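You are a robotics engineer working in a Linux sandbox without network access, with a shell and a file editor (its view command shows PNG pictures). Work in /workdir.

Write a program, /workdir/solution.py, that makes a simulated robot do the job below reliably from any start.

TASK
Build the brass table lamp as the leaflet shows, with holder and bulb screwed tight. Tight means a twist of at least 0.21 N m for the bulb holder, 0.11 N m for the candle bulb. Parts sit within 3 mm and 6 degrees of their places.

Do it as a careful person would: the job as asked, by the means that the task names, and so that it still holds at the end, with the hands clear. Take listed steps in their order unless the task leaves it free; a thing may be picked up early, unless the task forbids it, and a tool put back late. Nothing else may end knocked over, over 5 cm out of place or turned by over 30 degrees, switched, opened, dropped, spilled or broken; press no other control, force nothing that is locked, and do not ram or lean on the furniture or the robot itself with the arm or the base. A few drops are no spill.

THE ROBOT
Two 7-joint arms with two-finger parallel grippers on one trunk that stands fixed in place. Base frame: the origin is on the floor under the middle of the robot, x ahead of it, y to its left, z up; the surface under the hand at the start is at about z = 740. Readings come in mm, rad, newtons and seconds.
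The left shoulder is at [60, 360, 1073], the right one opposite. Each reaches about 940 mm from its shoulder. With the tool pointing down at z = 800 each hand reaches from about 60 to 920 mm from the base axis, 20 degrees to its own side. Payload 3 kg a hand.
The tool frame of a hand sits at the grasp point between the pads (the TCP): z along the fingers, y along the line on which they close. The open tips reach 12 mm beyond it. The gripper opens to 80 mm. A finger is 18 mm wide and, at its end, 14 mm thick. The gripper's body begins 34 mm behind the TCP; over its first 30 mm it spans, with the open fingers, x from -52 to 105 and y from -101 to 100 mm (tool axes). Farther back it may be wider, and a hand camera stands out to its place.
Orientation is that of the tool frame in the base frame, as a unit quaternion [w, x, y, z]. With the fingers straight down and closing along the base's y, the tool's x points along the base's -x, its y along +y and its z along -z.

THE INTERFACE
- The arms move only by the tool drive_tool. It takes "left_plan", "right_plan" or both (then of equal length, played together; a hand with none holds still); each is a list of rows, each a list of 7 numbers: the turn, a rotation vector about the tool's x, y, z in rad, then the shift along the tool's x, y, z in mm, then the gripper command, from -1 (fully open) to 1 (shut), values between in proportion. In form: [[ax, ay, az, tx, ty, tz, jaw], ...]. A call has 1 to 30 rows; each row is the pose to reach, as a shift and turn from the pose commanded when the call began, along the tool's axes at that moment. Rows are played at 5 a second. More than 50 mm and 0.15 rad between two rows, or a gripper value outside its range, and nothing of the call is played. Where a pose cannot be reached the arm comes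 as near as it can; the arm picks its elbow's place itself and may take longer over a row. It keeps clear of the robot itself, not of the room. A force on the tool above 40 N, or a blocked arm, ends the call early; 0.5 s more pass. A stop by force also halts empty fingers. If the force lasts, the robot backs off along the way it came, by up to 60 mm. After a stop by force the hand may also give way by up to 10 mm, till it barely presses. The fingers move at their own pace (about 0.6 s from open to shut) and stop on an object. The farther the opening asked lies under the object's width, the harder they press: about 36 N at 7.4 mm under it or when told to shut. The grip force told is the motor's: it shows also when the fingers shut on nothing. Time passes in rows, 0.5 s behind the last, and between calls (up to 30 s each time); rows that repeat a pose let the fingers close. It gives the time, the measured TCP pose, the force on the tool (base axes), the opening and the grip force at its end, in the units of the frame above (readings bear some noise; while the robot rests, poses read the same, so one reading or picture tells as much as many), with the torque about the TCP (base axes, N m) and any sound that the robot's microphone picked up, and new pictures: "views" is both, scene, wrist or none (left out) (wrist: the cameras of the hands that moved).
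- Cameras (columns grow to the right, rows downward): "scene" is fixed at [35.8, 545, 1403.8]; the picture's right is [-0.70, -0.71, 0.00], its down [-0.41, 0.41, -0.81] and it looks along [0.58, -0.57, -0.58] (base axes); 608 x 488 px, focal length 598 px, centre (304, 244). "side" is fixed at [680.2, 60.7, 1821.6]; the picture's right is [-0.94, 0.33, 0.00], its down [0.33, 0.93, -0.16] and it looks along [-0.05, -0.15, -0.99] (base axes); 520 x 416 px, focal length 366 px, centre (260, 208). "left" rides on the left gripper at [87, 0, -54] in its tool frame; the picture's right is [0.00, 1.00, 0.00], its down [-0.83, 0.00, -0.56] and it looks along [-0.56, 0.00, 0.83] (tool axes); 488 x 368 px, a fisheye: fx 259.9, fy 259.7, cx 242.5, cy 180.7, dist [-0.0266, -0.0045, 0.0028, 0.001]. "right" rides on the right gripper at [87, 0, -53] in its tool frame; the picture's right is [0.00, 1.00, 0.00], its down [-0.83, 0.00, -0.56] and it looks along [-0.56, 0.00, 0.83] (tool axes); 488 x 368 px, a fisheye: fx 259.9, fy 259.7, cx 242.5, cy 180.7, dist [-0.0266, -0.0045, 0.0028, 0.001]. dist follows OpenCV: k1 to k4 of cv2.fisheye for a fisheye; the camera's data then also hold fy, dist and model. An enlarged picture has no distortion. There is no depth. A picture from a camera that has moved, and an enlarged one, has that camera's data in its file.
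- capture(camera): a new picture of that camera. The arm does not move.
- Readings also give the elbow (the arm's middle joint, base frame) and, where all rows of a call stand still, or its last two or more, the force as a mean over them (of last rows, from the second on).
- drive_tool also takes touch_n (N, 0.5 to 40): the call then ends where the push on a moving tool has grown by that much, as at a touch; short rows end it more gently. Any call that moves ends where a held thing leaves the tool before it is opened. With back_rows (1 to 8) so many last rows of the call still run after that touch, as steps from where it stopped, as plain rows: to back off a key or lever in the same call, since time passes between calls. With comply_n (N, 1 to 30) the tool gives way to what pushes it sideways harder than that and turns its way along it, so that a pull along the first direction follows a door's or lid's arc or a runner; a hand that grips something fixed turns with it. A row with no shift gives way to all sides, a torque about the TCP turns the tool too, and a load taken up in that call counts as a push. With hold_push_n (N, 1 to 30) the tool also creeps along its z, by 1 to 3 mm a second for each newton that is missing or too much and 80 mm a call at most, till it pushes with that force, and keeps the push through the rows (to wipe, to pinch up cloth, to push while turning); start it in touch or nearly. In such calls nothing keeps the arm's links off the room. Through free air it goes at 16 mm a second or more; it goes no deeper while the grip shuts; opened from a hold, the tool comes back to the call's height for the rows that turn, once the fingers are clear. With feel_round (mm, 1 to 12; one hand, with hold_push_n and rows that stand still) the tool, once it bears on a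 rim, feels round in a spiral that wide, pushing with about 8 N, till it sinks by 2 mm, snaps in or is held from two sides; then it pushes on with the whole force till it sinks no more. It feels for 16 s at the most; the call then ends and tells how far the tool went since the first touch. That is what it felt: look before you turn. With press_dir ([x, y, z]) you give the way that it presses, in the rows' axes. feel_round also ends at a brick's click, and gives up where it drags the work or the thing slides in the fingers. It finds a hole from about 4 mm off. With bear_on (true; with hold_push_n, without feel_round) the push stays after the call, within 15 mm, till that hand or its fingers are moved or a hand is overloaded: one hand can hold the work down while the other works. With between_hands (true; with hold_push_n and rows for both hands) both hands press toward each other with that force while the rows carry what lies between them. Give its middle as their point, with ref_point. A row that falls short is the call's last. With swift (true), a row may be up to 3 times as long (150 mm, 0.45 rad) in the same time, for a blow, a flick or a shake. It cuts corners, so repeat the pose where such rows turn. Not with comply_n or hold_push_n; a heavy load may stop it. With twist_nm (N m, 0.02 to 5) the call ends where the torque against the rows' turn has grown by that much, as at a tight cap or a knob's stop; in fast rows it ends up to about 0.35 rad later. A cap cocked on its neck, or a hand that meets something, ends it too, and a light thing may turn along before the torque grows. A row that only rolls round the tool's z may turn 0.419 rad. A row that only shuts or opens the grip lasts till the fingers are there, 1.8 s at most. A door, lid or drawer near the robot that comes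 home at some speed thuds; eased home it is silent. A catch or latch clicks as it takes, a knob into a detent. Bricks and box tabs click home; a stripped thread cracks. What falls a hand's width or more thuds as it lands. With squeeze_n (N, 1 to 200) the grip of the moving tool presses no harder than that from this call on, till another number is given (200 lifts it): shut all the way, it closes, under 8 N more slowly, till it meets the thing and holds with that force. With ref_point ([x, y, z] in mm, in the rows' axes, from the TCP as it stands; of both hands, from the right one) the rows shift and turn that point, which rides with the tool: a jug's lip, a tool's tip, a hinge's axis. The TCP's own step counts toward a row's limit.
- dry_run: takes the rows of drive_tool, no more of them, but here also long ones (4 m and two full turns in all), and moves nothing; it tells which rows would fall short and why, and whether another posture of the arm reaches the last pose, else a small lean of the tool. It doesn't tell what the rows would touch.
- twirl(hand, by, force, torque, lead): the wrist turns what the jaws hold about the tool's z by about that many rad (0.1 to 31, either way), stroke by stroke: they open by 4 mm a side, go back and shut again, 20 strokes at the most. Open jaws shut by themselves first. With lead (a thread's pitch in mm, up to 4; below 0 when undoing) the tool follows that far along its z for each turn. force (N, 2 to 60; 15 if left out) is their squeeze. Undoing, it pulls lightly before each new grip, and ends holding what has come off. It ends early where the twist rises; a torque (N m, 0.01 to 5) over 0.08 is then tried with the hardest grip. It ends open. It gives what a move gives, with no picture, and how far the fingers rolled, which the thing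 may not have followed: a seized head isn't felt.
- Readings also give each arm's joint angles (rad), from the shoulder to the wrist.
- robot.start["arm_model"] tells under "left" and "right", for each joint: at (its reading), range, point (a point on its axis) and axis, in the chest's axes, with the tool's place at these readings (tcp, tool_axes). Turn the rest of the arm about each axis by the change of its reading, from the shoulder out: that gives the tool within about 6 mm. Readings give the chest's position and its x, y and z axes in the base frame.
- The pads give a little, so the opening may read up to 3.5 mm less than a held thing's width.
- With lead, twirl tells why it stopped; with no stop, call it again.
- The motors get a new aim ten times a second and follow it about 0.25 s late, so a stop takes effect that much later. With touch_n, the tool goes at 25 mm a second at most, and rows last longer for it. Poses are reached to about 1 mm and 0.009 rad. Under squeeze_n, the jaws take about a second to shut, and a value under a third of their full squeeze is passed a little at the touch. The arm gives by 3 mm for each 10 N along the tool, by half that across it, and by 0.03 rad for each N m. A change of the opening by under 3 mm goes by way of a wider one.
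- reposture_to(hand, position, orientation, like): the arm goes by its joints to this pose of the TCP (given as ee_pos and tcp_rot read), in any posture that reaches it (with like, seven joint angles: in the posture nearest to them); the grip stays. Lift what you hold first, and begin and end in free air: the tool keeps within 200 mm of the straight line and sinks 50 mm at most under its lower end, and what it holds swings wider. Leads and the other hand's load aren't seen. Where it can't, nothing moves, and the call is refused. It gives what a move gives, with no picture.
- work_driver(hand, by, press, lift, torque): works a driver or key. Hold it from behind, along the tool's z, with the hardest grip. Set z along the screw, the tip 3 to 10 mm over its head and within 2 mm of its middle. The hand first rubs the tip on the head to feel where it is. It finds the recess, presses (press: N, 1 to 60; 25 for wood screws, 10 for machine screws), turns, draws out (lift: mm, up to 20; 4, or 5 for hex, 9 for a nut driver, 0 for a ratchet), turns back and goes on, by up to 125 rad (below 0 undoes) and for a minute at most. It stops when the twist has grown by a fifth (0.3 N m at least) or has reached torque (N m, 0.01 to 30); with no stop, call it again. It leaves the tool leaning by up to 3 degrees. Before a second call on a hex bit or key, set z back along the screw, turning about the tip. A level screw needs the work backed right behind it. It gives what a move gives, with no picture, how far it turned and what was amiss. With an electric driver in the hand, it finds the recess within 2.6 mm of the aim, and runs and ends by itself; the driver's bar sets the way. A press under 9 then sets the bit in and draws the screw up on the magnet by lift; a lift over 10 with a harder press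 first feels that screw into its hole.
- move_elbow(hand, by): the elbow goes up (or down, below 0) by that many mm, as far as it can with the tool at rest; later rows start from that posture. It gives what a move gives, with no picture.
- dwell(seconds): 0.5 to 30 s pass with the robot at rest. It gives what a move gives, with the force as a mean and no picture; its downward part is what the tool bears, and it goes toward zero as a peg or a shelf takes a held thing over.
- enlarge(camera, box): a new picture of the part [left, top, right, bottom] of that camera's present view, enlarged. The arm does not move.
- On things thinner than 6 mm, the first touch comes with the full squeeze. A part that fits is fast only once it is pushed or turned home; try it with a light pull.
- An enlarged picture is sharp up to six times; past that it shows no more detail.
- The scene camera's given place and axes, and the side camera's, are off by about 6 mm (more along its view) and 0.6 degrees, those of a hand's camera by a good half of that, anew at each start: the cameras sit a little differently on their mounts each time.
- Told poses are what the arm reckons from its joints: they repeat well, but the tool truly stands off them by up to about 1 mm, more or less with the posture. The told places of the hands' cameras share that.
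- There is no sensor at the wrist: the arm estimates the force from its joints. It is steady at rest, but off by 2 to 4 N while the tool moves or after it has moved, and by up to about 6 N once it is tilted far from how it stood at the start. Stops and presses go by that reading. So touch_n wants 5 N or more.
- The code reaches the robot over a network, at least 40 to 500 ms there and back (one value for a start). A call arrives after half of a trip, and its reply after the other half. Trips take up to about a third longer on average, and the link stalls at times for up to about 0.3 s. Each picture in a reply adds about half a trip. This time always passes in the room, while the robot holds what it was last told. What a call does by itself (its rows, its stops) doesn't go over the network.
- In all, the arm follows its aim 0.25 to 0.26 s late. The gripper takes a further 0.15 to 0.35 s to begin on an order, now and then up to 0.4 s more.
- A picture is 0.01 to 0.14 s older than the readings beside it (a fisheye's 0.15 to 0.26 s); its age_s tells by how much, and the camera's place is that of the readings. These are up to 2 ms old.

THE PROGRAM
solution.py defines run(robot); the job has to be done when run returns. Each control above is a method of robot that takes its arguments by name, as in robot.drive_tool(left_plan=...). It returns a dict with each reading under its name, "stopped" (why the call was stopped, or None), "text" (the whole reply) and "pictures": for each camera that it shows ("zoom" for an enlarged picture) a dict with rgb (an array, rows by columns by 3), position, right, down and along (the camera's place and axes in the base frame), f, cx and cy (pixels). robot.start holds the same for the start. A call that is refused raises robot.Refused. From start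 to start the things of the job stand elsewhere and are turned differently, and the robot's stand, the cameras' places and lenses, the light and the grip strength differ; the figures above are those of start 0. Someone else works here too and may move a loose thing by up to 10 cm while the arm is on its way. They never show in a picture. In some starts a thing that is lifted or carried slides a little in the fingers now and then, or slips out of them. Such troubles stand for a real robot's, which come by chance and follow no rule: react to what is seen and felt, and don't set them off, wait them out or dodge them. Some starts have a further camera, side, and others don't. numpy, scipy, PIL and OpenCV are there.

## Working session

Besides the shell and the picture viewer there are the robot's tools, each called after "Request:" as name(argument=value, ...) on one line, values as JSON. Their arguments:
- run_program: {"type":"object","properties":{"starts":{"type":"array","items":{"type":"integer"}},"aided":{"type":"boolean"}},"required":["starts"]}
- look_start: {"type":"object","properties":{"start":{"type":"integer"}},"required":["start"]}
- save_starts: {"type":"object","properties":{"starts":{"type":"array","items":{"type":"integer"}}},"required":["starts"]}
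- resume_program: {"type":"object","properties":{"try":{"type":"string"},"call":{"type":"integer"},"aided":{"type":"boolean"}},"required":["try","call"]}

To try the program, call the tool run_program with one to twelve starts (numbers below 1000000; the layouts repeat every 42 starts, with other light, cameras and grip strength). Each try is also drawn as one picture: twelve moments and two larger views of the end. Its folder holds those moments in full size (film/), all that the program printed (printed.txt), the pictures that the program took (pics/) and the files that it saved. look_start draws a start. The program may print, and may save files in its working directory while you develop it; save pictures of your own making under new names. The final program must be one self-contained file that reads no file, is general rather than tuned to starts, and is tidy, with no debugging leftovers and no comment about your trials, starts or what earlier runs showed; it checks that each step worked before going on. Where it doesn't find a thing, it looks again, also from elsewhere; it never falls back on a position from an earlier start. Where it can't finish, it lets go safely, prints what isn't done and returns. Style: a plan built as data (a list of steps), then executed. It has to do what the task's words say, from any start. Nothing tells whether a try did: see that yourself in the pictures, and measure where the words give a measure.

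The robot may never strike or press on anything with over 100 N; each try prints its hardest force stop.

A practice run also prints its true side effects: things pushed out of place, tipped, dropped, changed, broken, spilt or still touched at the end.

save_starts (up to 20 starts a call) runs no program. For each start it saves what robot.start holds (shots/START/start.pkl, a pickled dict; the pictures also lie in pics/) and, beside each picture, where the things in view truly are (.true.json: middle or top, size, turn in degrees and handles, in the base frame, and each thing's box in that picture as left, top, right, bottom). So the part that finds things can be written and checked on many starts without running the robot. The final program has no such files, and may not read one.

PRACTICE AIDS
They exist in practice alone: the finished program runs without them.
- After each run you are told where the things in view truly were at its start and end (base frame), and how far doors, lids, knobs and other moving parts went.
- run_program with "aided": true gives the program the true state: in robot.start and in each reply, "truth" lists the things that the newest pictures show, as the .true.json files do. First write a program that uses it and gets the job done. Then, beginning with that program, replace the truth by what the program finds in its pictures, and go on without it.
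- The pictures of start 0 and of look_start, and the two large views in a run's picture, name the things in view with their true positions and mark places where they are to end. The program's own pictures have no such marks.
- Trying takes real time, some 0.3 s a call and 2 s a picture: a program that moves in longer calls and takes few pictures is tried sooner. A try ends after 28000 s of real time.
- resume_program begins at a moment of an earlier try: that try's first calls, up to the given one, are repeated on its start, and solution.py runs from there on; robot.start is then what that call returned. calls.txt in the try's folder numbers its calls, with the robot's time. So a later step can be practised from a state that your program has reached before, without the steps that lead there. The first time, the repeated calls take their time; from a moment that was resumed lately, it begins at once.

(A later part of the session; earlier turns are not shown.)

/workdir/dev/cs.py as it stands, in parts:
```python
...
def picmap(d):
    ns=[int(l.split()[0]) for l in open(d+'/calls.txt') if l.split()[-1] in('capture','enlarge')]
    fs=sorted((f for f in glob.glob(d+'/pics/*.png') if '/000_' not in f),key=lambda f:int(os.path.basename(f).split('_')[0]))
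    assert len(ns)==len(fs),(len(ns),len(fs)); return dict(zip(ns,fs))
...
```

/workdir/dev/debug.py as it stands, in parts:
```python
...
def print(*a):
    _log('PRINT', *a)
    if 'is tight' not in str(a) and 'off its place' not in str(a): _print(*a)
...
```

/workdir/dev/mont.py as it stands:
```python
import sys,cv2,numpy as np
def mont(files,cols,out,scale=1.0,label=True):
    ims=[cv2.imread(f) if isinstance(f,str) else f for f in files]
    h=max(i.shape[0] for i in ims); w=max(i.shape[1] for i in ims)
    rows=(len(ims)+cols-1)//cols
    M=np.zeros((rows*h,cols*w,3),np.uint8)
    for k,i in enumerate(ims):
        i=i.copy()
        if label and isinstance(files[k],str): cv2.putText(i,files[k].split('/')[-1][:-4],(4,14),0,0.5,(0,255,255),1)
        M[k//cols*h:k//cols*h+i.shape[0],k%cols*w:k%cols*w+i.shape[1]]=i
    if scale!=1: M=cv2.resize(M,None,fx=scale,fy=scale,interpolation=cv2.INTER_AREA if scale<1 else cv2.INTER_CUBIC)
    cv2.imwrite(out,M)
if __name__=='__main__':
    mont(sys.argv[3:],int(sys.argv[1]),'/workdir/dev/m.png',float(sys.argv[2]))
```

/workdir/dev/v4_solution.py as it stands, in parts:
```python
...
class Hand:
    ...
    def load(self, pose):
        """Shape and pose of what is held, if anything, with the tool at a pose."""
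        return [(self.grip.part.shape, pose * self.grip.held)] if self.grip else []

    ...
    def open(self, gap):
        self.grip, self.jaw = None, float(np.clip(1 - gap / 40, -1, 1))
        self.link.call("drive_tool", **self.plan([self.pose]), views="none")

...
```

```bash
cd /workdir/dev; ./build.sh; md5sum ../solution.py v4_solution.py; python - <<'EOF'
from cs import *
d='/workdir/runs/045_start427'
pm=picmap(d)
calls=[l.split() for l in open(d+'/calls.txt')]
prev=None;line=[]
for c in calls:
    n=int(c[0])
    if float(c[1])>1290:
        s=c[-1][:3]
        if n in pm:
            j=json.load(open(pm[n][:-4]+'.json')); s='[%d %s %s %s]'%(n,c[1],os.path.basename(pm[n])[:-4],np.round(j['position']).astype(int).tolist())
        if s!='dry': line.append(s if s!='dri' else '.')
print(' '.join(line))
EOF
grep -n 'SHADE' src/15_things.py; sed -n '/^SHADE/,/^PARTS/p' src/15_things.py; sed -n '150,215p' src/40_arms.py
```

```text
e8c53731c5e5da8a3f2489b480a2ccb3  ../solution.py
e8c53731c5e5da8a3f2489b480a2ccb3  v4_solution.py
. . . . . . . . . . [654 1310.8 708_zoom [615, -203, 1084]] . [657 1316.1 711_zoom [449, -150, 1083]] . rep . [662 1325.8 716_zoom [564, -389, 976]] [663 1326.3 717_right [564, -389, 976]] . [666 1331.4 720_zoom [534, -552, 977]] [667 1331.9 721_right [534, -552, 977]] . [670 1337.0 724_zoom [694, -598, 977]] [671 1337.5 725_right [694, -598, 977]] . . [675 1349.6 730_zoom [627, -583, 907]] . . . . . . . . . . rep . [691 1376.9 746_zoom [413, -168, 1156]] . [694 1382.1 749_zoom [614, -203, 1097]] . [697 1387.8 752_zoom [680, -109, 1098]] . [700 1393.4 755_zoom [520, -210, 1098]] . [703 1399.0 758_zoom [450, -36, 1098]] . [705 1406.5 760_right [474, -378, 1134]] . [707 1410.0 762_right [473, -129, 1134]] . [709 1413.1 764_right [646, -129,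 1133]] . [711 1416.6 766_right [646, -378, 1134]] . rep . [715 1424.3 771_left [470, 378, 1143]] . [717 1427.8 773_left [468, 130, 1142]] . [719 1431.0 775_left [639, 129, 1143]] . [721 1434.5 777_left [638, 378, 1143]] . rep . [726 1445.5 782_zoom [580, -405, 977]] [727 1446.0 783_right [580, -405, 977]] . [730 1451.1 786_zoom [544, -568, 978]] [731 1451.5 787_right [544, -568, 978]] . [734 1456.7 790_zoom [704, -617, 978]] [735 1457.2 791_right [704, -617, 978]] . . [739 1465.7 795_zoom [639, -600, 908]] . . . . . . . . rep . [750 1487.5 806_right [475, -460, 1133]] . [752 1491.0 808_right [475, -209, 1134]] . [754 1494.2 810_right [645, -208, 1134]] . [756 1497.7 813_right [646, -458, 1135]] . rep . [760 1506.0 817_left [469, 459, 1142]] . [762 1509.5 819_left [468, 209, 1143]] . [764 1513.4 821_left [640, 207, 1142]] . [766 1517.0 823_left [639, 459, 1142]] . rep . [771 1528.4 828_zoom [545, -445, 977]] [772 1528.9 829_right [545, -445, 977]] . [775 1534.0 832_zoom [582, -607, 977]] [776 1534.5 833_right [582, -607, 977]] . [779 1539.6 836_zoom [745, -584, 978]] [780 1540.1 837_right [745, -584, 978]] . . [784 1549.9 841_zoom [639, -602, 907]] . . . . . . . [794 1567.9 851_zoom [400, -153, 1166]] . [796 1571.2 853_zoom [543, -180, 1165]] . . . . . . . . . [807 1591.6 865_zoom [687, -193, 1156]] . [810 1596.7 868_zoom [459, -222, 1156]] . rep
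49:SHADE = Thing("shade", "purple",
58:PARTS = (SHADE, CHIMNEY, COLUMN, BULB, BEAD, CUP, COLLAR, HOLDER, SLEEVE)   # the plainest to see first
SHADE = Thing("shade", "purple",
              Solid([(0, 0), (65.9, 0), (64.5, 3.8), (31.9, 72.7), (12, 72.7), (8, 77), (8.1, 92.3),
                     (6.7, 94), (0, 94)]),
              holds=((86, 16), (89, 16), (91, 16)))
LEAFLET = Thing("leaflet", "white", Sheet([(0, -210, 0), (193, -210, 265), (193, 210, 265), (0, 210, 0)]))
PARTS_BOARD = Thing("parts board", "wood", board(
        """Whether the robot itself finds these poses in reach, one after the other."""
        stations = [self.pose, *stations]
        poses = [pose for leg in zip(stations, stations[1:]) for pose in self.way(*leg, step=350)]
        return "every row is in reach" in self.link.call("dry_run", **self.plan(poses[:30]))["text"]

    # Moving

    def command(self, control, **arguments):
        """Make a call that moves the arm. If the held part is lost in it, the fingers open at once."""
        reply, grip = self.link.call(control, **arguments), self.grip
        if grip and (self.gap < 0.5 * grip.width or "left the tool" in reply["text"]):
            self.open(grip.opening)
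            raise Trouble(f"the {grip.part.name} has slipped from the fingers")
        if "leant on" in reply["text"]:
            raise Trouble(f"the {self.name} arm has touched something")
        return reply

    def drive(self, poses, **options):
        """One call that leads through a few poses and lets the arm settle at the last."""
        return self.command("drive_tool", **self.plan(poses + poses[-1:] * 2), views="none", **options)

    def is_at(self, pose):
        return self.pose.is_near(pose, 5, 3)

    def follow(self, poses, **options):
        """Drive through any number of poses. Tell whether the arm has come through."""
        batches = (poses[i:i + 20] for i in range(0, len(poses), 20))
        return all(not self.drive(batch, **options)["stopped"] and self.is_at(batch[-1]) for batch in batches)

    def travel(self, poses):
        if not self.follow(poses):
            raise Trouble(f"the {self.name} arm did not get through")

    def unwind(self):
        """Go to rest by the joints, which takes out the twists that they gather on long ways."""
        orientation = np.roll(Rotation.from_matrix(self.rest.R).as_quat(), 1)
        self.command("reposture_to", hand=self.name, position=self.rest.p.tolist(),
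                     orientation=orientation.tolist(), like=np.radians(REST_POSTURE).tolist())

    def move(self, goal, step=25.0):
        self.travel(self.way(self.pose, goal, step))

    def settle(self, goal):
        """Move to a pose close by, as exactly as the arm can."""
        for _ in range(5):
            self.move(goal, 10)
            if np.linalg.norm((self.pose.p - goal.p)[:2]) < 0.45:
                break

    def sink(self, goal, leeway):
        """Go down to a pose slowly, stopping at a touch. Tell whether the tool has come near enough.

        Forces are read with errors, so a touch counts only if it comes again at the same place.
        """
        direction, short = unit(goal.p - self.pose.p), np.inf
        for _ in range(6):
            self.follow(self.way(self.pose, goal, 5), touch_n=6)
            before, short = short, (goal.p - self.pose.p) @ direction
            if short < leeway or before - short < 1:
                break
        return short < leeway

    def feel_in(self):
        """Feel round for the hole or the pin that the held part has missed by a little."""
        self.drive([self.pose], hold_push_n=7, feel_round=4, press_dir=(-Z @ self.pose.R).tolist())
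```

```bash
cd /workdir/dev; P=../runs/045_start427/pics; python mont.py 3 0.8 $P/730_zoom.png $P/795_zoom.png $P/841_zoom.png $P/717_right.png $P/783_right.png $P/829_right.png; sed -n '675,690p;739,750p;784,794p' ../runs/045_start427/calls.txt | awk '{printf "%s@%s:%s ", $1,$2,substr($4,1,3)}'; sed -n '215,245p' src/40_arms.py
```

```text
675@1349.6:enl 676@1351.3:dri 677@1353.6:dri 678@1355.0:dri 679@1356.5:dri 680@1357.9:dri 681@1359.6:dri 682@1361.4:dri 683@1361.7:dry 684@1362.2:dry 685@1364.9:dri 686@1366.5:dri 687@1370.8:dri 688@1372.6:rep 689@1373.1:dry 690@1376.5:dri 739@1465.7:enl 740@1467.4:dri 741@1469.7:dri 742@1471.1:dri 743@1472.9:dri 744@1475.2:dri 745@1476.7:dri 746@1478.5:dri 747@1482.8:dri 748@1484.5:rep 749@1487.2:dri 750@1487.5:cap 784@1549.9:enl 785@1551.7:dri 786@1553.9:dri 787@1555.3:dri 788@1556.9:dri 789@1558.7:dri 790@1559.1:dry 791@1559.5:dry 792@1565.1:dri 793@1567.5:dri 794@1567.9:enl 
    # Gripping

    def load(self, pose):
        """Shape and pose of what is held, if anything, with the tool at a pose."""
        return [(self.grip.part.shape, pose * self.grip.held)] if self.grip else []

    def holding_at(self, target):
        """The tool pose, turned as little as possible, in which the held part is at a target."""
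        R = swing(self.pose.R @ self.grip.held.axis, target.axis) @ self.pose.R
        return Pose(target.p - R @ self.grip.held.p, R)

    def open(self, gap):
        self.grip, self.jaw = None, float(np.clip(1 - gap / 40, -1, 1))
        self.link.call("drive_tool", **self.plan([self.pose]), views="none")

    def shut(self, grip, force):
        """Close the fingers on a part; they open again unless they find it as wide as it should be."""
        self.jaw = 1.0
        reply = self.link.call("drive_tool", **self.plan([self.pose] * 2), views="none", squeeze_n=force)
        if reply["stopped"] or not -5 < self.gap - grip.width < 3:
            self.open(grip.opening)
            raise Trouble(f"the fingers do not close properly on the {grip.part.name}")
        self.grip = grip

    # Screwing

    def twirl(self, by, lead, torque):
        """Spin a part along its thread, ending with the fingers open. Tell whether it has come home."""
        reply = self.link.call("twirl", hand=self.name, by=by, force=15, lead=lead, torque=torque)
        self.grip, self.jaw = None, 1 - self.gap / 40
```

View /workdir/dev/m.png

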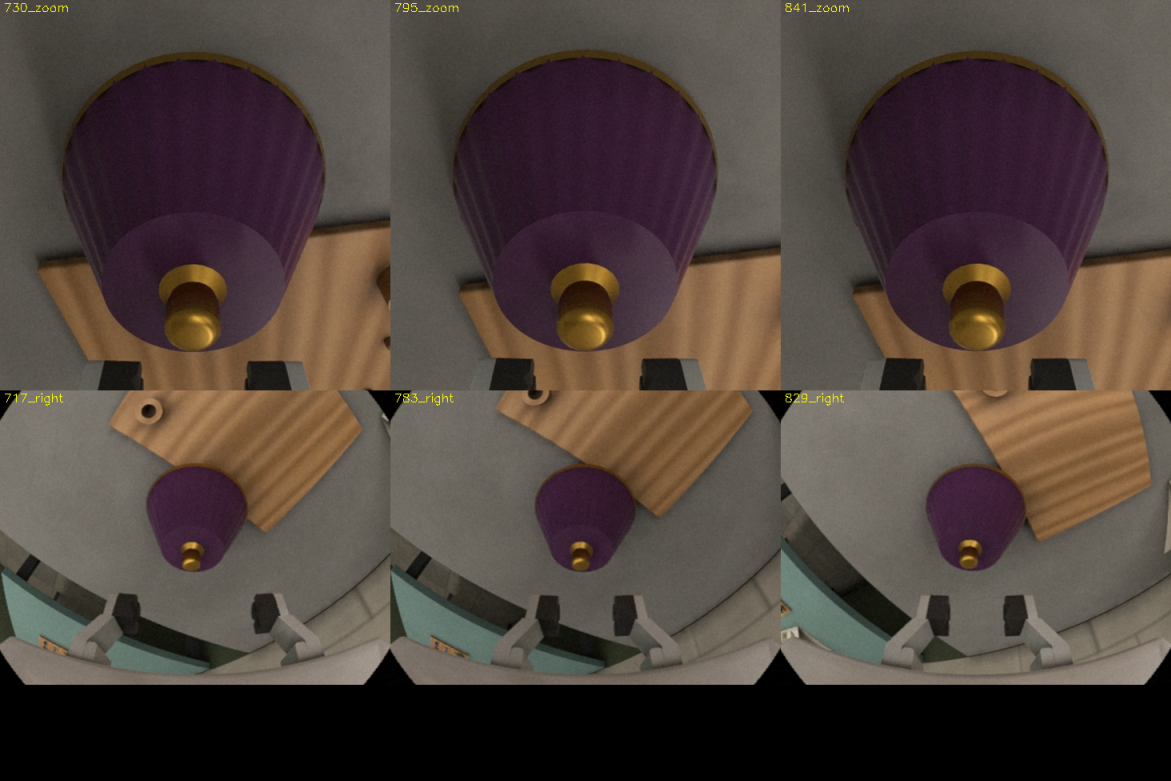

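```bash
cd /workdir; md5sum solution.py
```

```text
e8c53731c5e5da8a3f2489b480a2ccb3  solution.py
```

Request:
run_program(starts=[466,467,468,471,475,480,482,487,493,498,502,503])

```text
start 466: the program ran to its end; ended at 1124 s after 521 calls; force stops 0; side effects: none; picture: runs/047_start466/film.png
truly, at the start (base frame, mm): lamp foot middle [597.0, 4.0, 821.0], turned 108.0 degrees; lamp collar middle [623.0, 333.0, 751.0], turned 0.0 degrees; fluted column middle [347.0, 131.0, 753.0], turned -87.0 degrees; china bead middle [472.0, 342.0, 753.0], turned -168.0 degrees; wooden sleeve middle [612.0, 223.0, 750.0], turned 14.0 degrees; brass cup middle [371.0, -23.0, 747.0], turned 143.0 degrees; glass chimney middle [515.0, -167.0, 806.0], turned 93.0 degrees; pleated shade middle [662.0, -404.0, 793.0], turned 55.0 degrees; bulb holder middle [347.0, -238.0, 760.0], turned -22.0 degrees; candle bulb middle [754.0, -257.0, 775.0], turned -4.0 degrees; parts board middle [614.0, -260.0, 754.0], turned -88.0 degrees; peg board middle [469.0, 199.0, 751.0], turned -90.0 degrees
truly, at the end (base frame, mm): lamp foot middle [596.0, 3.0, 821.0], turned 107.0 degrees; lamp collar middle [596.0, 4.0, 775.0], turned -31.0 degrees; fluted column middle [596.0, 4.0, 814.0], turned 52.0 degrees; china bead middle [596.0, 3.0, 855.0], turned 167.0 degrees; wooden sleeve middle [597.0, 4.0, 878.0], turned -14.0 degrees; brass cup middle [597.0, 3.0, 895.0], turned 162.0 degrees; glass chimney middle [596.0, 4.0, 948.0], turned 104.0 degrees; pleated shade middle [596.0, 5.0, 981.0], turned 52.0 degrees; bulb holder middle [596.0, 3.0, 912.0], turned -22.0 degrees; candle bulb middle [596.0, 3.0, 951.0], turned 35.0 degrees; peg board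 middle [469.0, 199.0, 751.0], turned -90.0 degrees
The bulb holder is tight at 0.50 N m.
The bulb is tight at 0.38 N m.
The lamp is built.

start 467: the program ran to its end; ended at 1175 s after 504 calls; force stops 0; side effects: none; picture: runs/047_start467/film.png
truly, at the start (base frame, mm): lamp foot middle [562.0, 104.0, 821.0], turned 154.0 degrees; lamp collar middle [792.0, 155.0, 751.0], turned -115.0 degrees; fluted column middle [892.0, 128.0, 768.0], turned -18.0 degrees; china bead middle [569.0, 292.0, 763.0], turned 32.0 degrees; wooden sleeve middle [635.0, 356.0, 760.0], turned 157.0 degrees; brass cup middle [546.0, -47.0, 747.0], turned -119.0 degrees; glass chimney middle [746.0, 71.0, 796.0], turned -67.0 degrees; pleated shade middle [820.0, -128.0, 797.0], turned -88.0 degrees; bulb holder middle [675.0, -141.0, 770.0], turned -179.0 degrees; candle bulb middle [671.0, -265.0, 775.0], turned 127.0 degrees; peg board middle [656.0, 341.0, 751.0], turned -105.0 degrees; parts board middle [740.0, -115.0, 754.0], turned -90.0 degrees
truly, at the end (base frame, mm): lamp foot middle [562.0, 105.0, 821.0], turned 152.0 degrees; lamp collar middle [562.0, 105.0, 775.0], turned 143.0 degrees; fluted column middle [562.0, 105.0, 814.0], turned -120.0 degrees; china bead middle [562.0, 105.0, 855.0], turned -30.0 degrees; wooden sleeve middle [562.0, 105.0, 878.0], turned 133.0 degrees; brass cup middle [563.0, 105.0, 895.0], turned -122.0 degrees; glass chimney middle [562.0, 105.0, 948.0], turned -77.0 degrees; pleated shade middle [562.0, 104.0, 981.0], turned -38.0 degrees; bulb holder middle [562.0, 105.0, 912.0], turned 170.0 degrees; candle bulb middle [562.0, 105.0, 951.0], turned 156.0 degrees
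The bulb holder is tight at 0.49 N m.
The bulb is tight at 0.39 N m.
The lamp is built.

start 468: the program ran to its end; ended at 1057 s after 523 calls; force stops 0; side effects: none; picture: runs/047_start468/film.png
truly, at the start (base frame, mm): lamp foot middle [586.0, 60.0, 821.0], turned -178.0 degrees; lamp collar middle [371.0, 9.0, 751.0], turned -131.0 degrees; fluted column middle [539.0, 414.0, 753.0], turned 165.0 degrees; china bead middle [742.0, 54.0, 753.0], turned 83.0 degrees; wooden sleeve middle [449.0, 30.0, 750.0], turned 160.0 degrees; brass cup middle [637.0, -59.0, 757.0], turned 145.0 degrees; glass chimney middle [426.0, 133.0, 796.0], turned 67.0 degrees; pleated shade middle [625.0, -202.0, 797.0], turned 113.0 degrees; bulb holder middle [630.0, -342.0, 760.0], turned 175.0 degrees; candle bulb middle [775.0, -74.0, 775.0], turned 68.0 degrees; peg board middle [577.0, 277.0, 751.0], turned -100.0 degrees; parts board middle [640.0, -165.0, 754.0], turned -90.0 degrees
truly, at the end (base frame, mm): lamp foot middle [586.0, 60.0, 821.0], turned -178.0 degrees; lamp collar middle [587.0, 61.0, 775.0], turned -121.0 degrees; fluted column middle [586.0, 61.0, 814.0], turned -168.0 degrees; china bead middle [586.0, 61.0, 855.0], turned 73.0 degrees; wooden sleeve middle [586.0, 60.0, 878.0], turned 147.0 degrees; brass cup middle [586.0, 60.0, 895.0], turned 154.0 degrees; glass chimney middle [586.0, 60.0, 948.0], turned 67.0 degrees; pleated shade middle [585.0, 60.0, 981.0], turned 133.0 degrees; bulb holder middle [586.0, 60.0, 912.0], turned -180.0 degrees; candle bulb middle [586.0, 60.0, 951.0], turned 77.0 degrees; peg board middle [577.0, 277.0, 751.0], turned -100.0 degrees
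The bulb holder is tight at 0.43 N m.
The bulb is tight at 0.37 N m.
The lamp is built.

start 471: the program ran to its end; ended at 1119 s after 503 calls; force stops 0; side effects: none; picture: runs/047_start471/film.png
truly, at the start (base frame, mm): lamp foot middle [609.0, -80.0, 821.0], turned -22.0 degrees; lamp collar middle [759.0, -4.0, 751.0], turned -44.0 degrees; fluted column middle [656.0, 265.0, 768.0], turned -82.0 degrees; china bead middle [470.0, 222.0, 753.0], turned -41.0 degrees; wooden sleeve middle [693.0, 58.0, 750.0], turned -101.0 degrees; brass cup middle [373.0, -165.0, 747.0], turned -21.0 degrees; glass chimney middle [355.0, -263.0, 796.0], turned 114.0 degrees; pleated shade middle [672.0, -505.0, 793.0], turned -154.0 degrees; bulb holder middle [516.0, -201.0, 760.0], turned 1.0 degrees; candle bulb middle [717.0, -290.0, 785.0], turned -71.0 degrees; peg board middle [600.0, 100.0, 751.0], turned -90.0 degrees; parts board middle [666.0, -360.0, 754.0], turned -89.0 degrees
truly, at the end (base frame, mm): lamp foot middle [610.0, -80.0, 821.0], turned -26.0 degrees; lamp collar middle [610.0, -80.0, 775.0], turned -37.0 degrees; fluted column middle [609.0, -80.0, 814.0], turned -116.0 degrees; china bead middle [610.0, -80.0, 855.0], turned -64.0 degrees; wooden sleeve middle [610.0, -79.0, 878.0], turned 78.0 degrees; brass cup middle [610.0, -80.0, 895.0], turned 13.0 degrees; glass chimney middle [609.0, -79.0, 948.0], turned 174.0 degrees; pleated shade middle [610.0, -79.0, 981.0], turned -156.0 degrees; bulb holder middle [610.0, -80.0, 912.0], turned -19.0 degrees; candle bulb middle [610.0, -80.0, 951.0], turned -42.0 degrees
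The bulb holder is tight at 0.52 N m.
The bulb is tight at 0.44 N m.
The lamp is built.

start 475: the program ran to its end; ended at 1162 s after 500 calls; force stops 0; side effects: none; picture: runs/047_start475/film.png
truly, at the start (base frame, mm): lamp foot middle [359.0, 23.0, 821.0], turned -139.0 degrees; lamp collar middle [373.0, 172.0, 751.0], turned 57.0 degrees; fluted column middle [733.0, 154.0, 768.0], turned 89.0 degrees; china bead middle [578.0, 267.0, 763.0], turned 82.0 degrees; wooden sleeve middle [521.0, 63.0, 750.0], turned -166.0 degrees; brass cup middle [694.0, -67.0, 756.0], turned 125.0 degrees; glass chimney middle [644.0, 29.0, 796.0], turned 77.0 degrees; pleated shade middle [642.0, -248.0, 797.0], turned 22.0 degrees; bulb holder middle [556.0, -6.0, 760.0], turned 9.0 degrees; candle bulb middle [401.0, -209.0, 775.0], turned 78.0 degrees; peg board middle [550.0, 250.0, 751.0], turned -90.0 degrees; parts board middle [605.0, -176.0, 754.0], turned -94.0 degrees; leaflet middle [905.0, 101.0, 873.0], turned -86.0 degrees
truly, at the end (base frame, mm): lamp foot middle [359.0, 23.0, 821.0], turned -140.0 degrees; lamp collar middle [359.0, 23.0, 775.0], turned 36.0 degrees; fluted column middle [359.0, 23.0, 814.0], turned 57.0 degrees; china bead middle [359.0, 23.0, 855.0], turned 41.0 degrees; wooden sleeve middle [359.0, 23.0, 878.0], turned 162.0 degrees; brass cup middle [358.0, 23.0, 895.0], turned 134.0 degrees; glass chimney middle [359.0, 23.0, 948.0], turned 47.0 degrees; pleated shade middle [359.0, 24.0, 981.0], turned 58.0 degrees; bulb holder middle [359.0, 23.0, 912.0], turned 26.0 degrees; candle bulb middle [359.0, 23.0, 951.0], turned 106.0 degrees; peg board middle [550.0, 250.0, 751.0], turned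 -90.0 degrees
The bulb holder is tight at 0.31 N m.
The bulb is tight at 0.39 N m.
The lamp is built.

start 480: the program ran to its end; ended at 1506 s after 652 calls; force stops 0; side effects: none; picture: runs/047_start480/film.png
truly, at the start (base frame, mm): lamp foot middle [590.0, -50.0, 821.0], turned -90.0 degrees; lamp collar middle [745.0, -56.0, 751.0], turned -178.0 degrees; fluted column middle [376.0, 124.0, 768.0], turned 105.0 degrees; china bead middle [713.0, 223.0, 753.0], turned 160.0 degrees; wooden sleeve middle [378.0, 179.0, 750.0], turned -179.0 degrees; brass cup middle [456.0, 32.0, 747.0], turned 71.0 degrees; glass chimney middle [775.0, -89.0, 765.0], turned -43.0 degrees; pleated shade middle [509.0, -405.0, 792.0], turned 164.0 degrees; bulb holder middle [691.0, -252.0, 770.0], turned -159.0 degrees; candle bulb middle [472.0, -246.0, 775.0], turned -94.0 degrees; parts board middle [641.0, -261.0, 754.0], turned -87.0 degrees; peg board middle [600.0, 150.0, 751.0], turned -90.0 degrees
truly, at the end (base frame, mm): lamp foot middle [590.0, -50.0, 821.0], turned -94.0 degrees; lamp collar middle [590.0, -50.0, 775.0], turned -162.0 degrees; fluted column middle [590.0, -50.0, 814.0], turned 101.0 degrees; china bead middle [590.0, -50.0, 855.0], turned 106.0 degrees; wooden sleeve middle [590.0, -51.0, 878.0], turned 163.0 degrees; brass cup middle [590.0, -50.0, 895.0], turned 53.0 degrees; glass chimney middle [590.0, -49.0, 948.0], turned 70.0 degrees; pleated shade middle [590.0, -49.0, 981.0], turned -150.0 degrees; bulb holder middle [590.0, -50.0, 912.0], turned -165.0 degrees; candle bulb middle [590.0, -50.0, 951.0], turned -75.0 degrees
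Slide the cup on, open side up: the cup has slipped from the fingers.
The bulb holder is tight at 0.58 N m.
The bulb is tight at 0.43 N m.
Set the shade on the chimney: the shade has slipped from the fingers.
The lamp is built.

start 482: the program ran to its end; ended at 1150 s after 564 calls; force stops 0; side effects: none; picture: runs/047_start482/film.png
truly, at the start (base frame, mm): lamp foot middle [601.0, 24.0, 821.0], turned 2.0 degrees; lamp collar middle [458.0, -7.0, 751.0], turned 78.0 degrees; fluted column middle [449.0, 247.0, 753.0], turned -69.0 degrees; china bead middle [495.0, 384.0, 757.0], turned 27.0 degrees; wooden sleeve middle [706.0, -29.0, 750.0], turned 60.0 degrees; brass cup middle [427.0, -94.0, 747.0], turned -127.0 degrees; glass chimney middle [729.0, 120.0, 796.0], turned 98.0 degrees; pleated shade middle [626.0, -329.0, 796.0], turned 162.0 degrees; bulb holder middle [738.0, -111.0, 770.0], turned 164.0 degrees; candle bulb middle [497.0, -312.0, 775.0], turned -16.0 degrees; parts board middle [636.0, -207.0, 754.0], turned -89.0 degrees; peg board middle [562.0, 290.0, 751.0], turned -76.0 degrees
truly, at the end (base frame, mm): lamp foot middle [601.0, 23.0, 821.0], turned 2.0 degrees; lamp collar middle [601.0, 24.0, 775.0], turned 78.0 degrees; fluted column middle [600.0, 23.0, 814.0], turned 102.0 degrees; china bead middle [601.0, 24.0, 855.0], turned 57.0 degrees; wooden sleeve middle [601.0, 24.0, 878.0], turned 12.0 degrees; brass cup middle [601.0, 23.0, 895.0], turned -108.0 degrees; glass chimney middle [600.0, 24.0, 948.0], turned 78.0 degrees; pleated shade middle [602.0, 24.0, 981.0], turned 145.0 degrees; bulb holder middle [601.0, 23.0, 912.0], turned 144.0 degrees; candle bulb middle [601.0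, 23.0, 951.0], turned 19.0 degrees; peg board middle [562.0, 290.0, 751.0], turned -76.0 degrees
Slide the collar onto the rod: the collar is not where it was.
The bulb holder is tight at 0.48 N m.
The bulb is tight at 0.42 N m.
The lamp is built.

start 487: the program ran to its end; ended at 1058 s after 518 calls; force stops 0; side effects: none; picture: runs/047_start487/film.png
truly, at the start (base frame, mm): lamp foot middle [552.0, 15.0, 821.0], turned -91.0 degrees; lamp collar middle [378.0, 46.0, 751.0], turned 29.0 degrees; fluted column middle [738.0, 138.0, 753.0], turned 78.0 degrees; china bead middle [494.0, 278.0, 753.0], turned 35.0 degrees; wooden sleeve middle [748.0, 210.0, 750.0], turned -134.0 degrees; brass cup middle [384.0, -62.0, 747.0], turned 28.0 degrees; glass chimney middle [742.0, 8.0, 796.0], turned 28.0 degrees; pleated shade middle [687.0, -147.0, 797.0], turned -13.0 degrees; bulb holder middle [565.0, -377.0, 760.0], turned 60.0 degrees; candle bulb middle [502.0, -228.0, 775.0], turned 79.0 degrees; parts board middle [642.0, -193.0, 754.0], turned -90.0 degrees; peg board middle [621.0, 188.0, 751.0], turned -94.0 degrees
truly, at the end (base frame, mm): lamp foot middle [553.0, 16.0, 821.0], turned -91.0 degrees; lamp collar middle [553.0, 15.0, 775.0], turned 13.0 degrees; fluted column middle [552.0, 15.0, 814.0], turned -19.0 degrees; china bead middle [553.0, 16.0, 855.0], turned 15.0 degrees; wooden sleeve middle [554.0, 16.0, 878.0], turned 166.0 degrees; brass cup middle [553.0, 16.0, 895.0], turned 48.0 degrees; glass chimney middle [552.0, 16.0, 948.0], turned 18.0 degrees; pleated shade middle [552.0, 16.0, 981.0], turned 7.0 degrees; bulb holder middle [553.0, 16.0, 912.0], turned 74.0 degrees; candle bulb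 middle [553.0, 16.0, 951.0], turned 98.0 degrees
The bulb holder is tight at 0.30 N m.
The bulb is tight at 0.37 N m.
The lamp is built.

start 493: the program ran to its end; ended at 1099 s after 628 calls; force stops 0; side effects: none; picture: runs/047_start493/film.png
truly, at the start (base frame, mm): lamp foot middle [522.0, -95.0, 821.0], turned -120.0 degrees; lamp collar middle [675.0, -60.0, 751.0], turned 138.0 degrees; fluted column middle [771.0, -12.0, 768.0], turned -111.0 degrees; china bead middle [435.0, 50.0, 753.0], turned -11.0 degrees; wooden sleeve middle [704.0, 31.0, 750.0], turned 98.0 degrees; brass cup middle [592.0, -492.0, 747.0], turned -99.0 degrees; glass chimney middle [713.0, -237.0, 806.0], turned -164.0 degrees; pleated shade middle [729.0, -416.0, 795.0], turned 110.0 degrees; bulb holder middle [369.0, -305.0, 760.0], turned 155.0 degrees; candle bulb middle [594.0, -371.0, 785.0], turned -149.0 degrees; parts board middle [654.0, -310.0, 754.0], turned -90.0 degrees; peg board middle [600.0, 100.0, 751.0], turned -90.0 degrees
truly, at the end (base frame, mm): lamp foot middle [522.0, -96.0, 821.0], turned -123.0 degrees; lamp collar middle [521.0, -96.0, 775.0], turned 145.0 degrees; fluted column middle [522.0, -96.0, 814.0], turned -43.0 degrees; china bead middle [522.0, -96.0, 855.0], turned -24.0 degrees; wooden sleeve middle [522.0, -97.0, 878.0], turned 15.0 degrees; brass cup middle [521.0, -96.0, 895.0], turned -62.0 degrees; glass chimney middle [522.0, -96.0, 948.0], turned -144.0 degrees; pleated shade middle [522.0, -96.0, 981.0], turned 91.0 degrees; bulb holder middle [522.0, -96.0, 912.0], turned 162.0 degrees; candle bulb middle [522.0, -96.0, 951.0], turned -110.0 degrees
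Screw the bulb holder tight: the bulb holder is not tight in its place.
The bulb holder is tight at 0.33 N m.
The bulb is tight at 0.36 N m.
The lamp is built.

start 498: the program ran to its end; ended at 1204 s after 577 calls; force stops 0; side effects: none; picture: runs/047_start498/film.png
truly, at the start (base frame, mm): lamp foot middle [513.0, -36.0, 821.0], turned 56.0 degrees; lamp collar middle [794.0, 29.0, 751.0], turned -76.0 degrees; fluted column middle [662.0, -76.0, 768.0], turned -154.0 degrees; china bead middle [439.0, 172.0, 753.0], turned 12.0 degrees; wooden sleeve middle [632.0, 27.0, 750.0], turned -22.0 degrees; brass cup middle [518.0, -307.0, 747.0], turned -55.0 degrees; glass chimney middle [848.0, -91.0, 764.0], turned 175.0 degrees; pleated shade middle [750.0, -283.0, 797.0], turned -91.0 degrees; bulb holder middle [787.0, -15.0, 760.0], turned 26.0 degrees; candle bulb middle [624.0, -422.0, 775.0], turned 114.0 degrees; parts board middle [706.0, -252.0, 754.0], turned -91.0 degrees; peg board middle [650.0, 150.0, 751.0], turned -90.0 degrees
truly, at the end (base frame, mm): lamp foot middle [492.0, 44.0, 821.0], turned 55.0 degrees; lamp collar middle [493.0, 44.0, 775.0], turned -108.0 degrees; fluted column middle [493.0, 44.0, 814.0], turned -147.0 degrees; china bead middle [493.0, 43.0, 855.0], turned -1.0 degrees; wooden sleeve middle [492.0, 43.0, 878.0], turned -14.0 degrees; brass cup middle [493.0, 44.0, 895.0], turned -27.0 degrees; glass chimney middle [493.0, 44.0, 948.0], turned 175.0 degrees; pleated shade middle [493.0, 44.0, 981.0], turned -60.0 degrees; bulb holder middle [492.0, 44.0, 912.0], turned 68.0 degrees; candle bulb middle [492.0, 44.0, 951.0], turned 153.0 degrees
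Find the foot and the parts: the foot is not where it was.
The bulb holder is tight at 0.42 N m.
The bulb is tight at 0.32 N m.
The lamp is built.

start 502: the program ran to its end; ended at 1407 s after 571 calls; force stops 0; side effects: none; picture: runs/047_start502/film.png
truly, at the start (base frame, mm): lamp foot middle [692.0, 7.0, 821.0], turned 157.0 degrees; lamp collar middle [400.0, 76.0, 751.0], turned -109.0 degrees; fluted column middle [721.0, 241.0, 753.0], turned 89.0 degrees; china bead middle [540.0, 282.0, 763.0], turned -33.0 degrees; wooden sleeve middle [763.0, 148.0, 750.0], turned 139.0 degrees; brass cup middle [424.0, -254.0, 757.0], turned 31.0 degrees; glass chimney middle [450.0, -35.0, 796.0], turned -61.0 degrees; pleated shade middle [565.0, -174.0, 797.0], turned -177.0 degrees; bulb holder middle [540.0, 2.0, 760.0], turned -15.0 degrees; candle bulb middle [535.0, -365.0, 775.0], turned -17.0 degrees; parts board middle [545.0, -213.0, 754.0], turned -86.0 degrees; peg board middle [600.0, 200.0, 751.0], turned -90.0 degrees
truly, at the end (base frame, mm): lamp foot middle [691.0, 7.0, 821.0], turned 155.0 degrees; lamp collar middle [691.0, 7.0, 775.0], turned -106.0 degrees; fluted column middle [691.0, 7.0, 814.0], turned -13.0 degrees; china bead middle [690.0, 7.0, 855.0], turned -65.0 degrees; wooden sleeve middle [692.0, 7.0, 878.0], turned 75.0 degrees; brass cup middle [692.0, 7.0, 895.0], turned 18.0 degrees; glass chimney middle [691.0, 7.0, 948.0], turned -51.0 degrees; pleated shade middle [692.0, 6.0, 981.0], turned -167.0 degrees; bulb holder middle [691.0, 7.0, 912.0], turned -87.0 degrees; candle bulb middle [691.0, 7.0, 951.0], turned 22.0 degrees
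Screw the bulb holder tight: the bulb holder is not where it was.
The bulb holder is tight at 0.43 N m.
The bulb is tight at 0.39 N m.
The lamp is built.

start 503: the program ran to its end; ended at 1370 s after 555 calls; force stops 0; side effects: none; picture: runs/047_start503/film.png
truly, at the start (base frame, mm): lamp foot middle [648.0, 94.0, 821.0], turned 84.0 degrees; lamp collar middle [664.0, 444.0, 751.0], turned -13.0 degrees; fluted column middle [594.0, 413.0, 753.0], turned -172.0 degrees; china bead middle [718.0, 274.0, 763.0], turned 38.0 degrees; wooden sleeve middle [735.0, 418.0, 750.0], turned 31.0 degrees; brass cup middle [823.0, 141.0, 747.0], turned 109.0 degrees; glass chimney middle [854.0, 32.0, 796.0], turned 69.0 degrees; pleated shade middle [801.0, -257.0, 795.0], turned 12.0 degrees; bulb holder middle [481.0, -24.0, 760.0], turned -85.0 degrees; candle bulb middle [633.0, -254.0, 775.0], turned -146.0 degrees; peg board middle [676.0, 282.0, 751.0], turned -85.0 degrees; parts board middle [743.0, -130.0, 754.0], turned -88.0 degrees
truly, at the end (base frame, mm): lamp foot middle [582.0, 121.0, 821.0], turned 80.0 degrees; lamp collar middle [581.0, 121.0, 775.0], turned -42.0 degrees; fluted column middle [581.0, 121.0, 814.0], turned 164.0 degrees; china bead middle [581.0, 121.0, 855.0], turned 24.0 degrees; wooden sleeve middle [581.0, 120.0, 878.0], turned 3.0 degrees; brass cup middle [582.0, 120.0, 895.0], turned 64.0 degrees; glass chimney middle [581.0, 121.0, 948.0], turned 139.0 degrees; pleated shade middle [581.0, 122.0, 981.0], turned -1.0 degrees; bulb holder middle [582.0, 121.0, 912.0], turned -88.0 degrees; candle bulb middle [582.0, 121.0, 951.0], turned -130.0 degrees
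Find the foot and the parts: the foot is not where it was.
The bulb holder is tight at 0.49 N m.
The bulb is tight at 0.46 N m.
The lamp is built.
```

```bash
cd /workdir; cd dev; python - <<'EOF'
from cs import *
for st in (498,503):
    d='/workdir/runs/047_start%d'%st
    pm=picmap(d); calls={int(l.split()[0]):float(l.split()[1]) for l in open(d+'/calls.txt')}
    print(st,sorted(os.listdir(d+'/film'))[:14])
    print(' '.join('%d:%s z%.0f'%(calls[n],os.path.basename(f)[:-4],json.load(open(f[:-4]+'.json'))['position'][2]) for n,f in pm.items() if calls[n]<130))
EOF
```

```text
498 ['00_0s.png', '01_35s.png', '02_74s.png', '03_109s.png', '04_171s.png', '05_270s.png', '06_337s.png', '07_478s.png', '08_664s.png', '09_974s.png', '10_1080s.png', '11_1204s.png']
11:009_right z1139 14:011_right z1140 16:014_right z1140 19:016_right z1139 26:021_left z1140 29:024_left z1140 32:026_left z1140 35:029_left z1140 60:035_zoom z1012 63:039_zoom z1011 67:043_zoom z1010 70:046_zoom z1010 73:050_zoom z1011 88:058_left z1139 91:061_left z1141 94:063_left z1139 97:066_left z1140 104:071_right z1139 107:073_right z1140 109:076_right z1139 112:078_right z1139 129:082_zoom z1008
503 ['00_0s.png', '01_35s.png', '02_75s.png', '03_112s.png', '04_163s.png', '05_264s.png', '06_420s.png', '07_592s.png', '08_804s.png', '09_999s.png', '10_1216s.png', '11_1370s.png']
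13:009_left z1140 17:012_left z1140 20:014_left z1140 23:017_left z1140 31:022_right z1140 35:025_right z1139 38:027_right z1140 42:030_right z1140 50:034_zoom z1012 54:037_zoom z1011 58:041_zoom z1010 62:045_zoom z1010 67:048_zoom z1033 84:057_right z1140 87:060_right z1140 90:062_right z1140 94:065_right z1140 102:070_left z1140 105:073_left z1141 108:075_left z1141 112:078_left z1140 125:085_zoom z1014 129:088_zoom z1010
```

View /workdir/runs/047_start498/film.png

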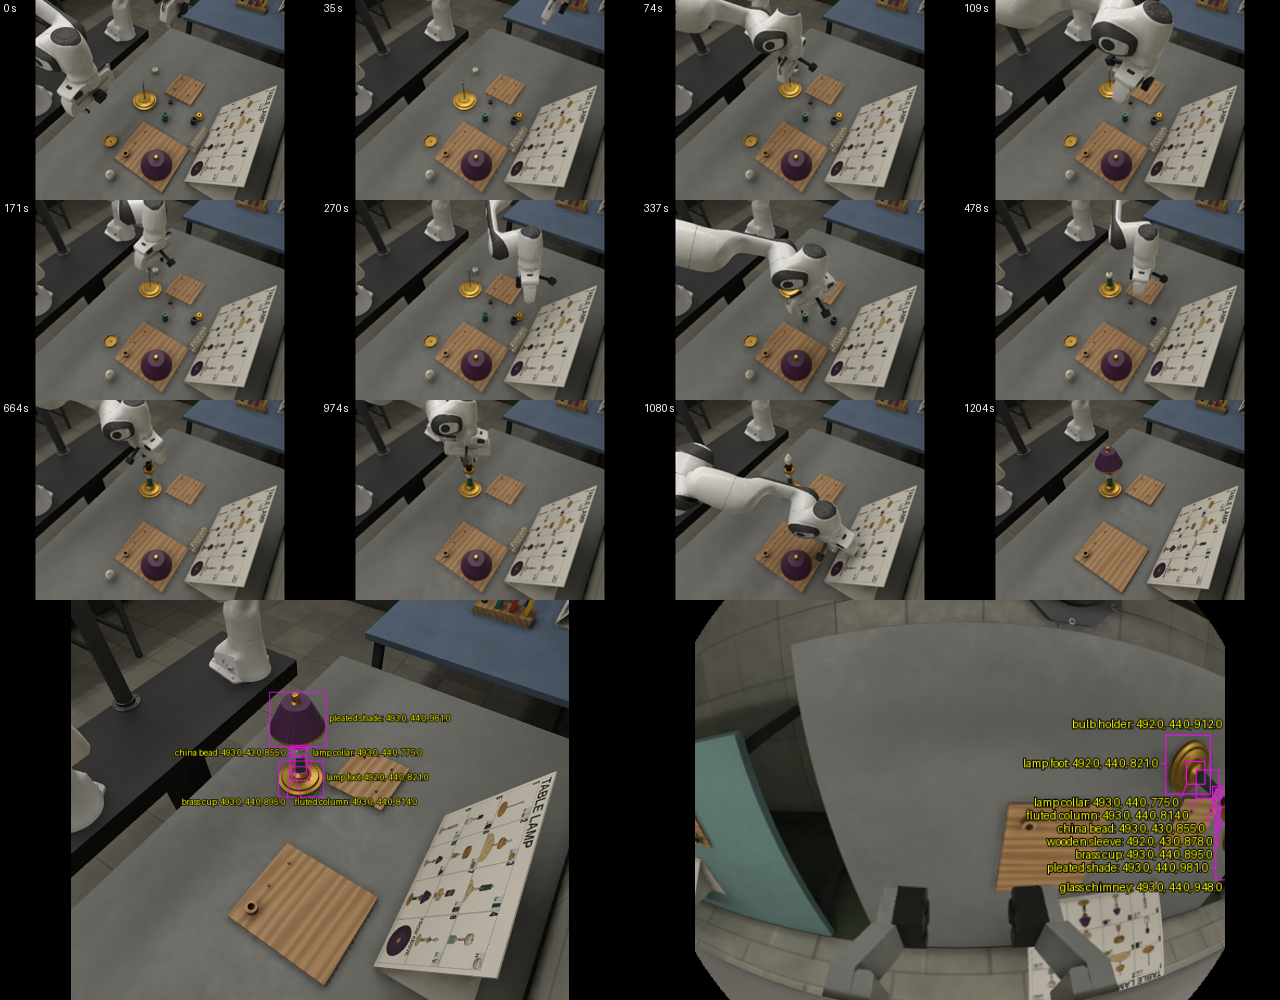

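```bash
cd /workdir/dev; A=../runs/047_start498/pics; B=../runs/047_start503/pics; python mont.py 5 0.5 $A/035_zoom.png $A/039_zoom.png $A/043_zoom.png $A/046_zoom.png $A/050_zoom.png $B/034_zoom.png $B/037_zoom.png $B/041_zoom.png $B/045_zoom.png $B/048_zoom.png; md5sum ../solution.py v4_solution.py; python -m py_compile ../solution.py && echo compiles
```

```text
e8c53731c5e5da8a3f2489b480a2ccb3  ../solution.py
e8c53731c5e5da8a3f2489b480a2ccb3  v4_solution.py
compiles
```

View /workdir/dev/m.png

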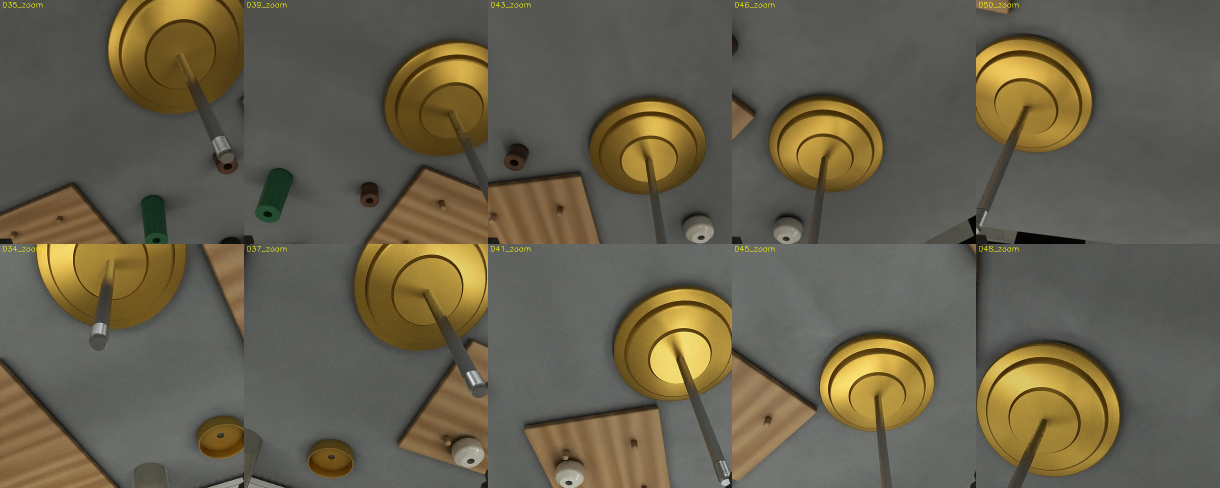

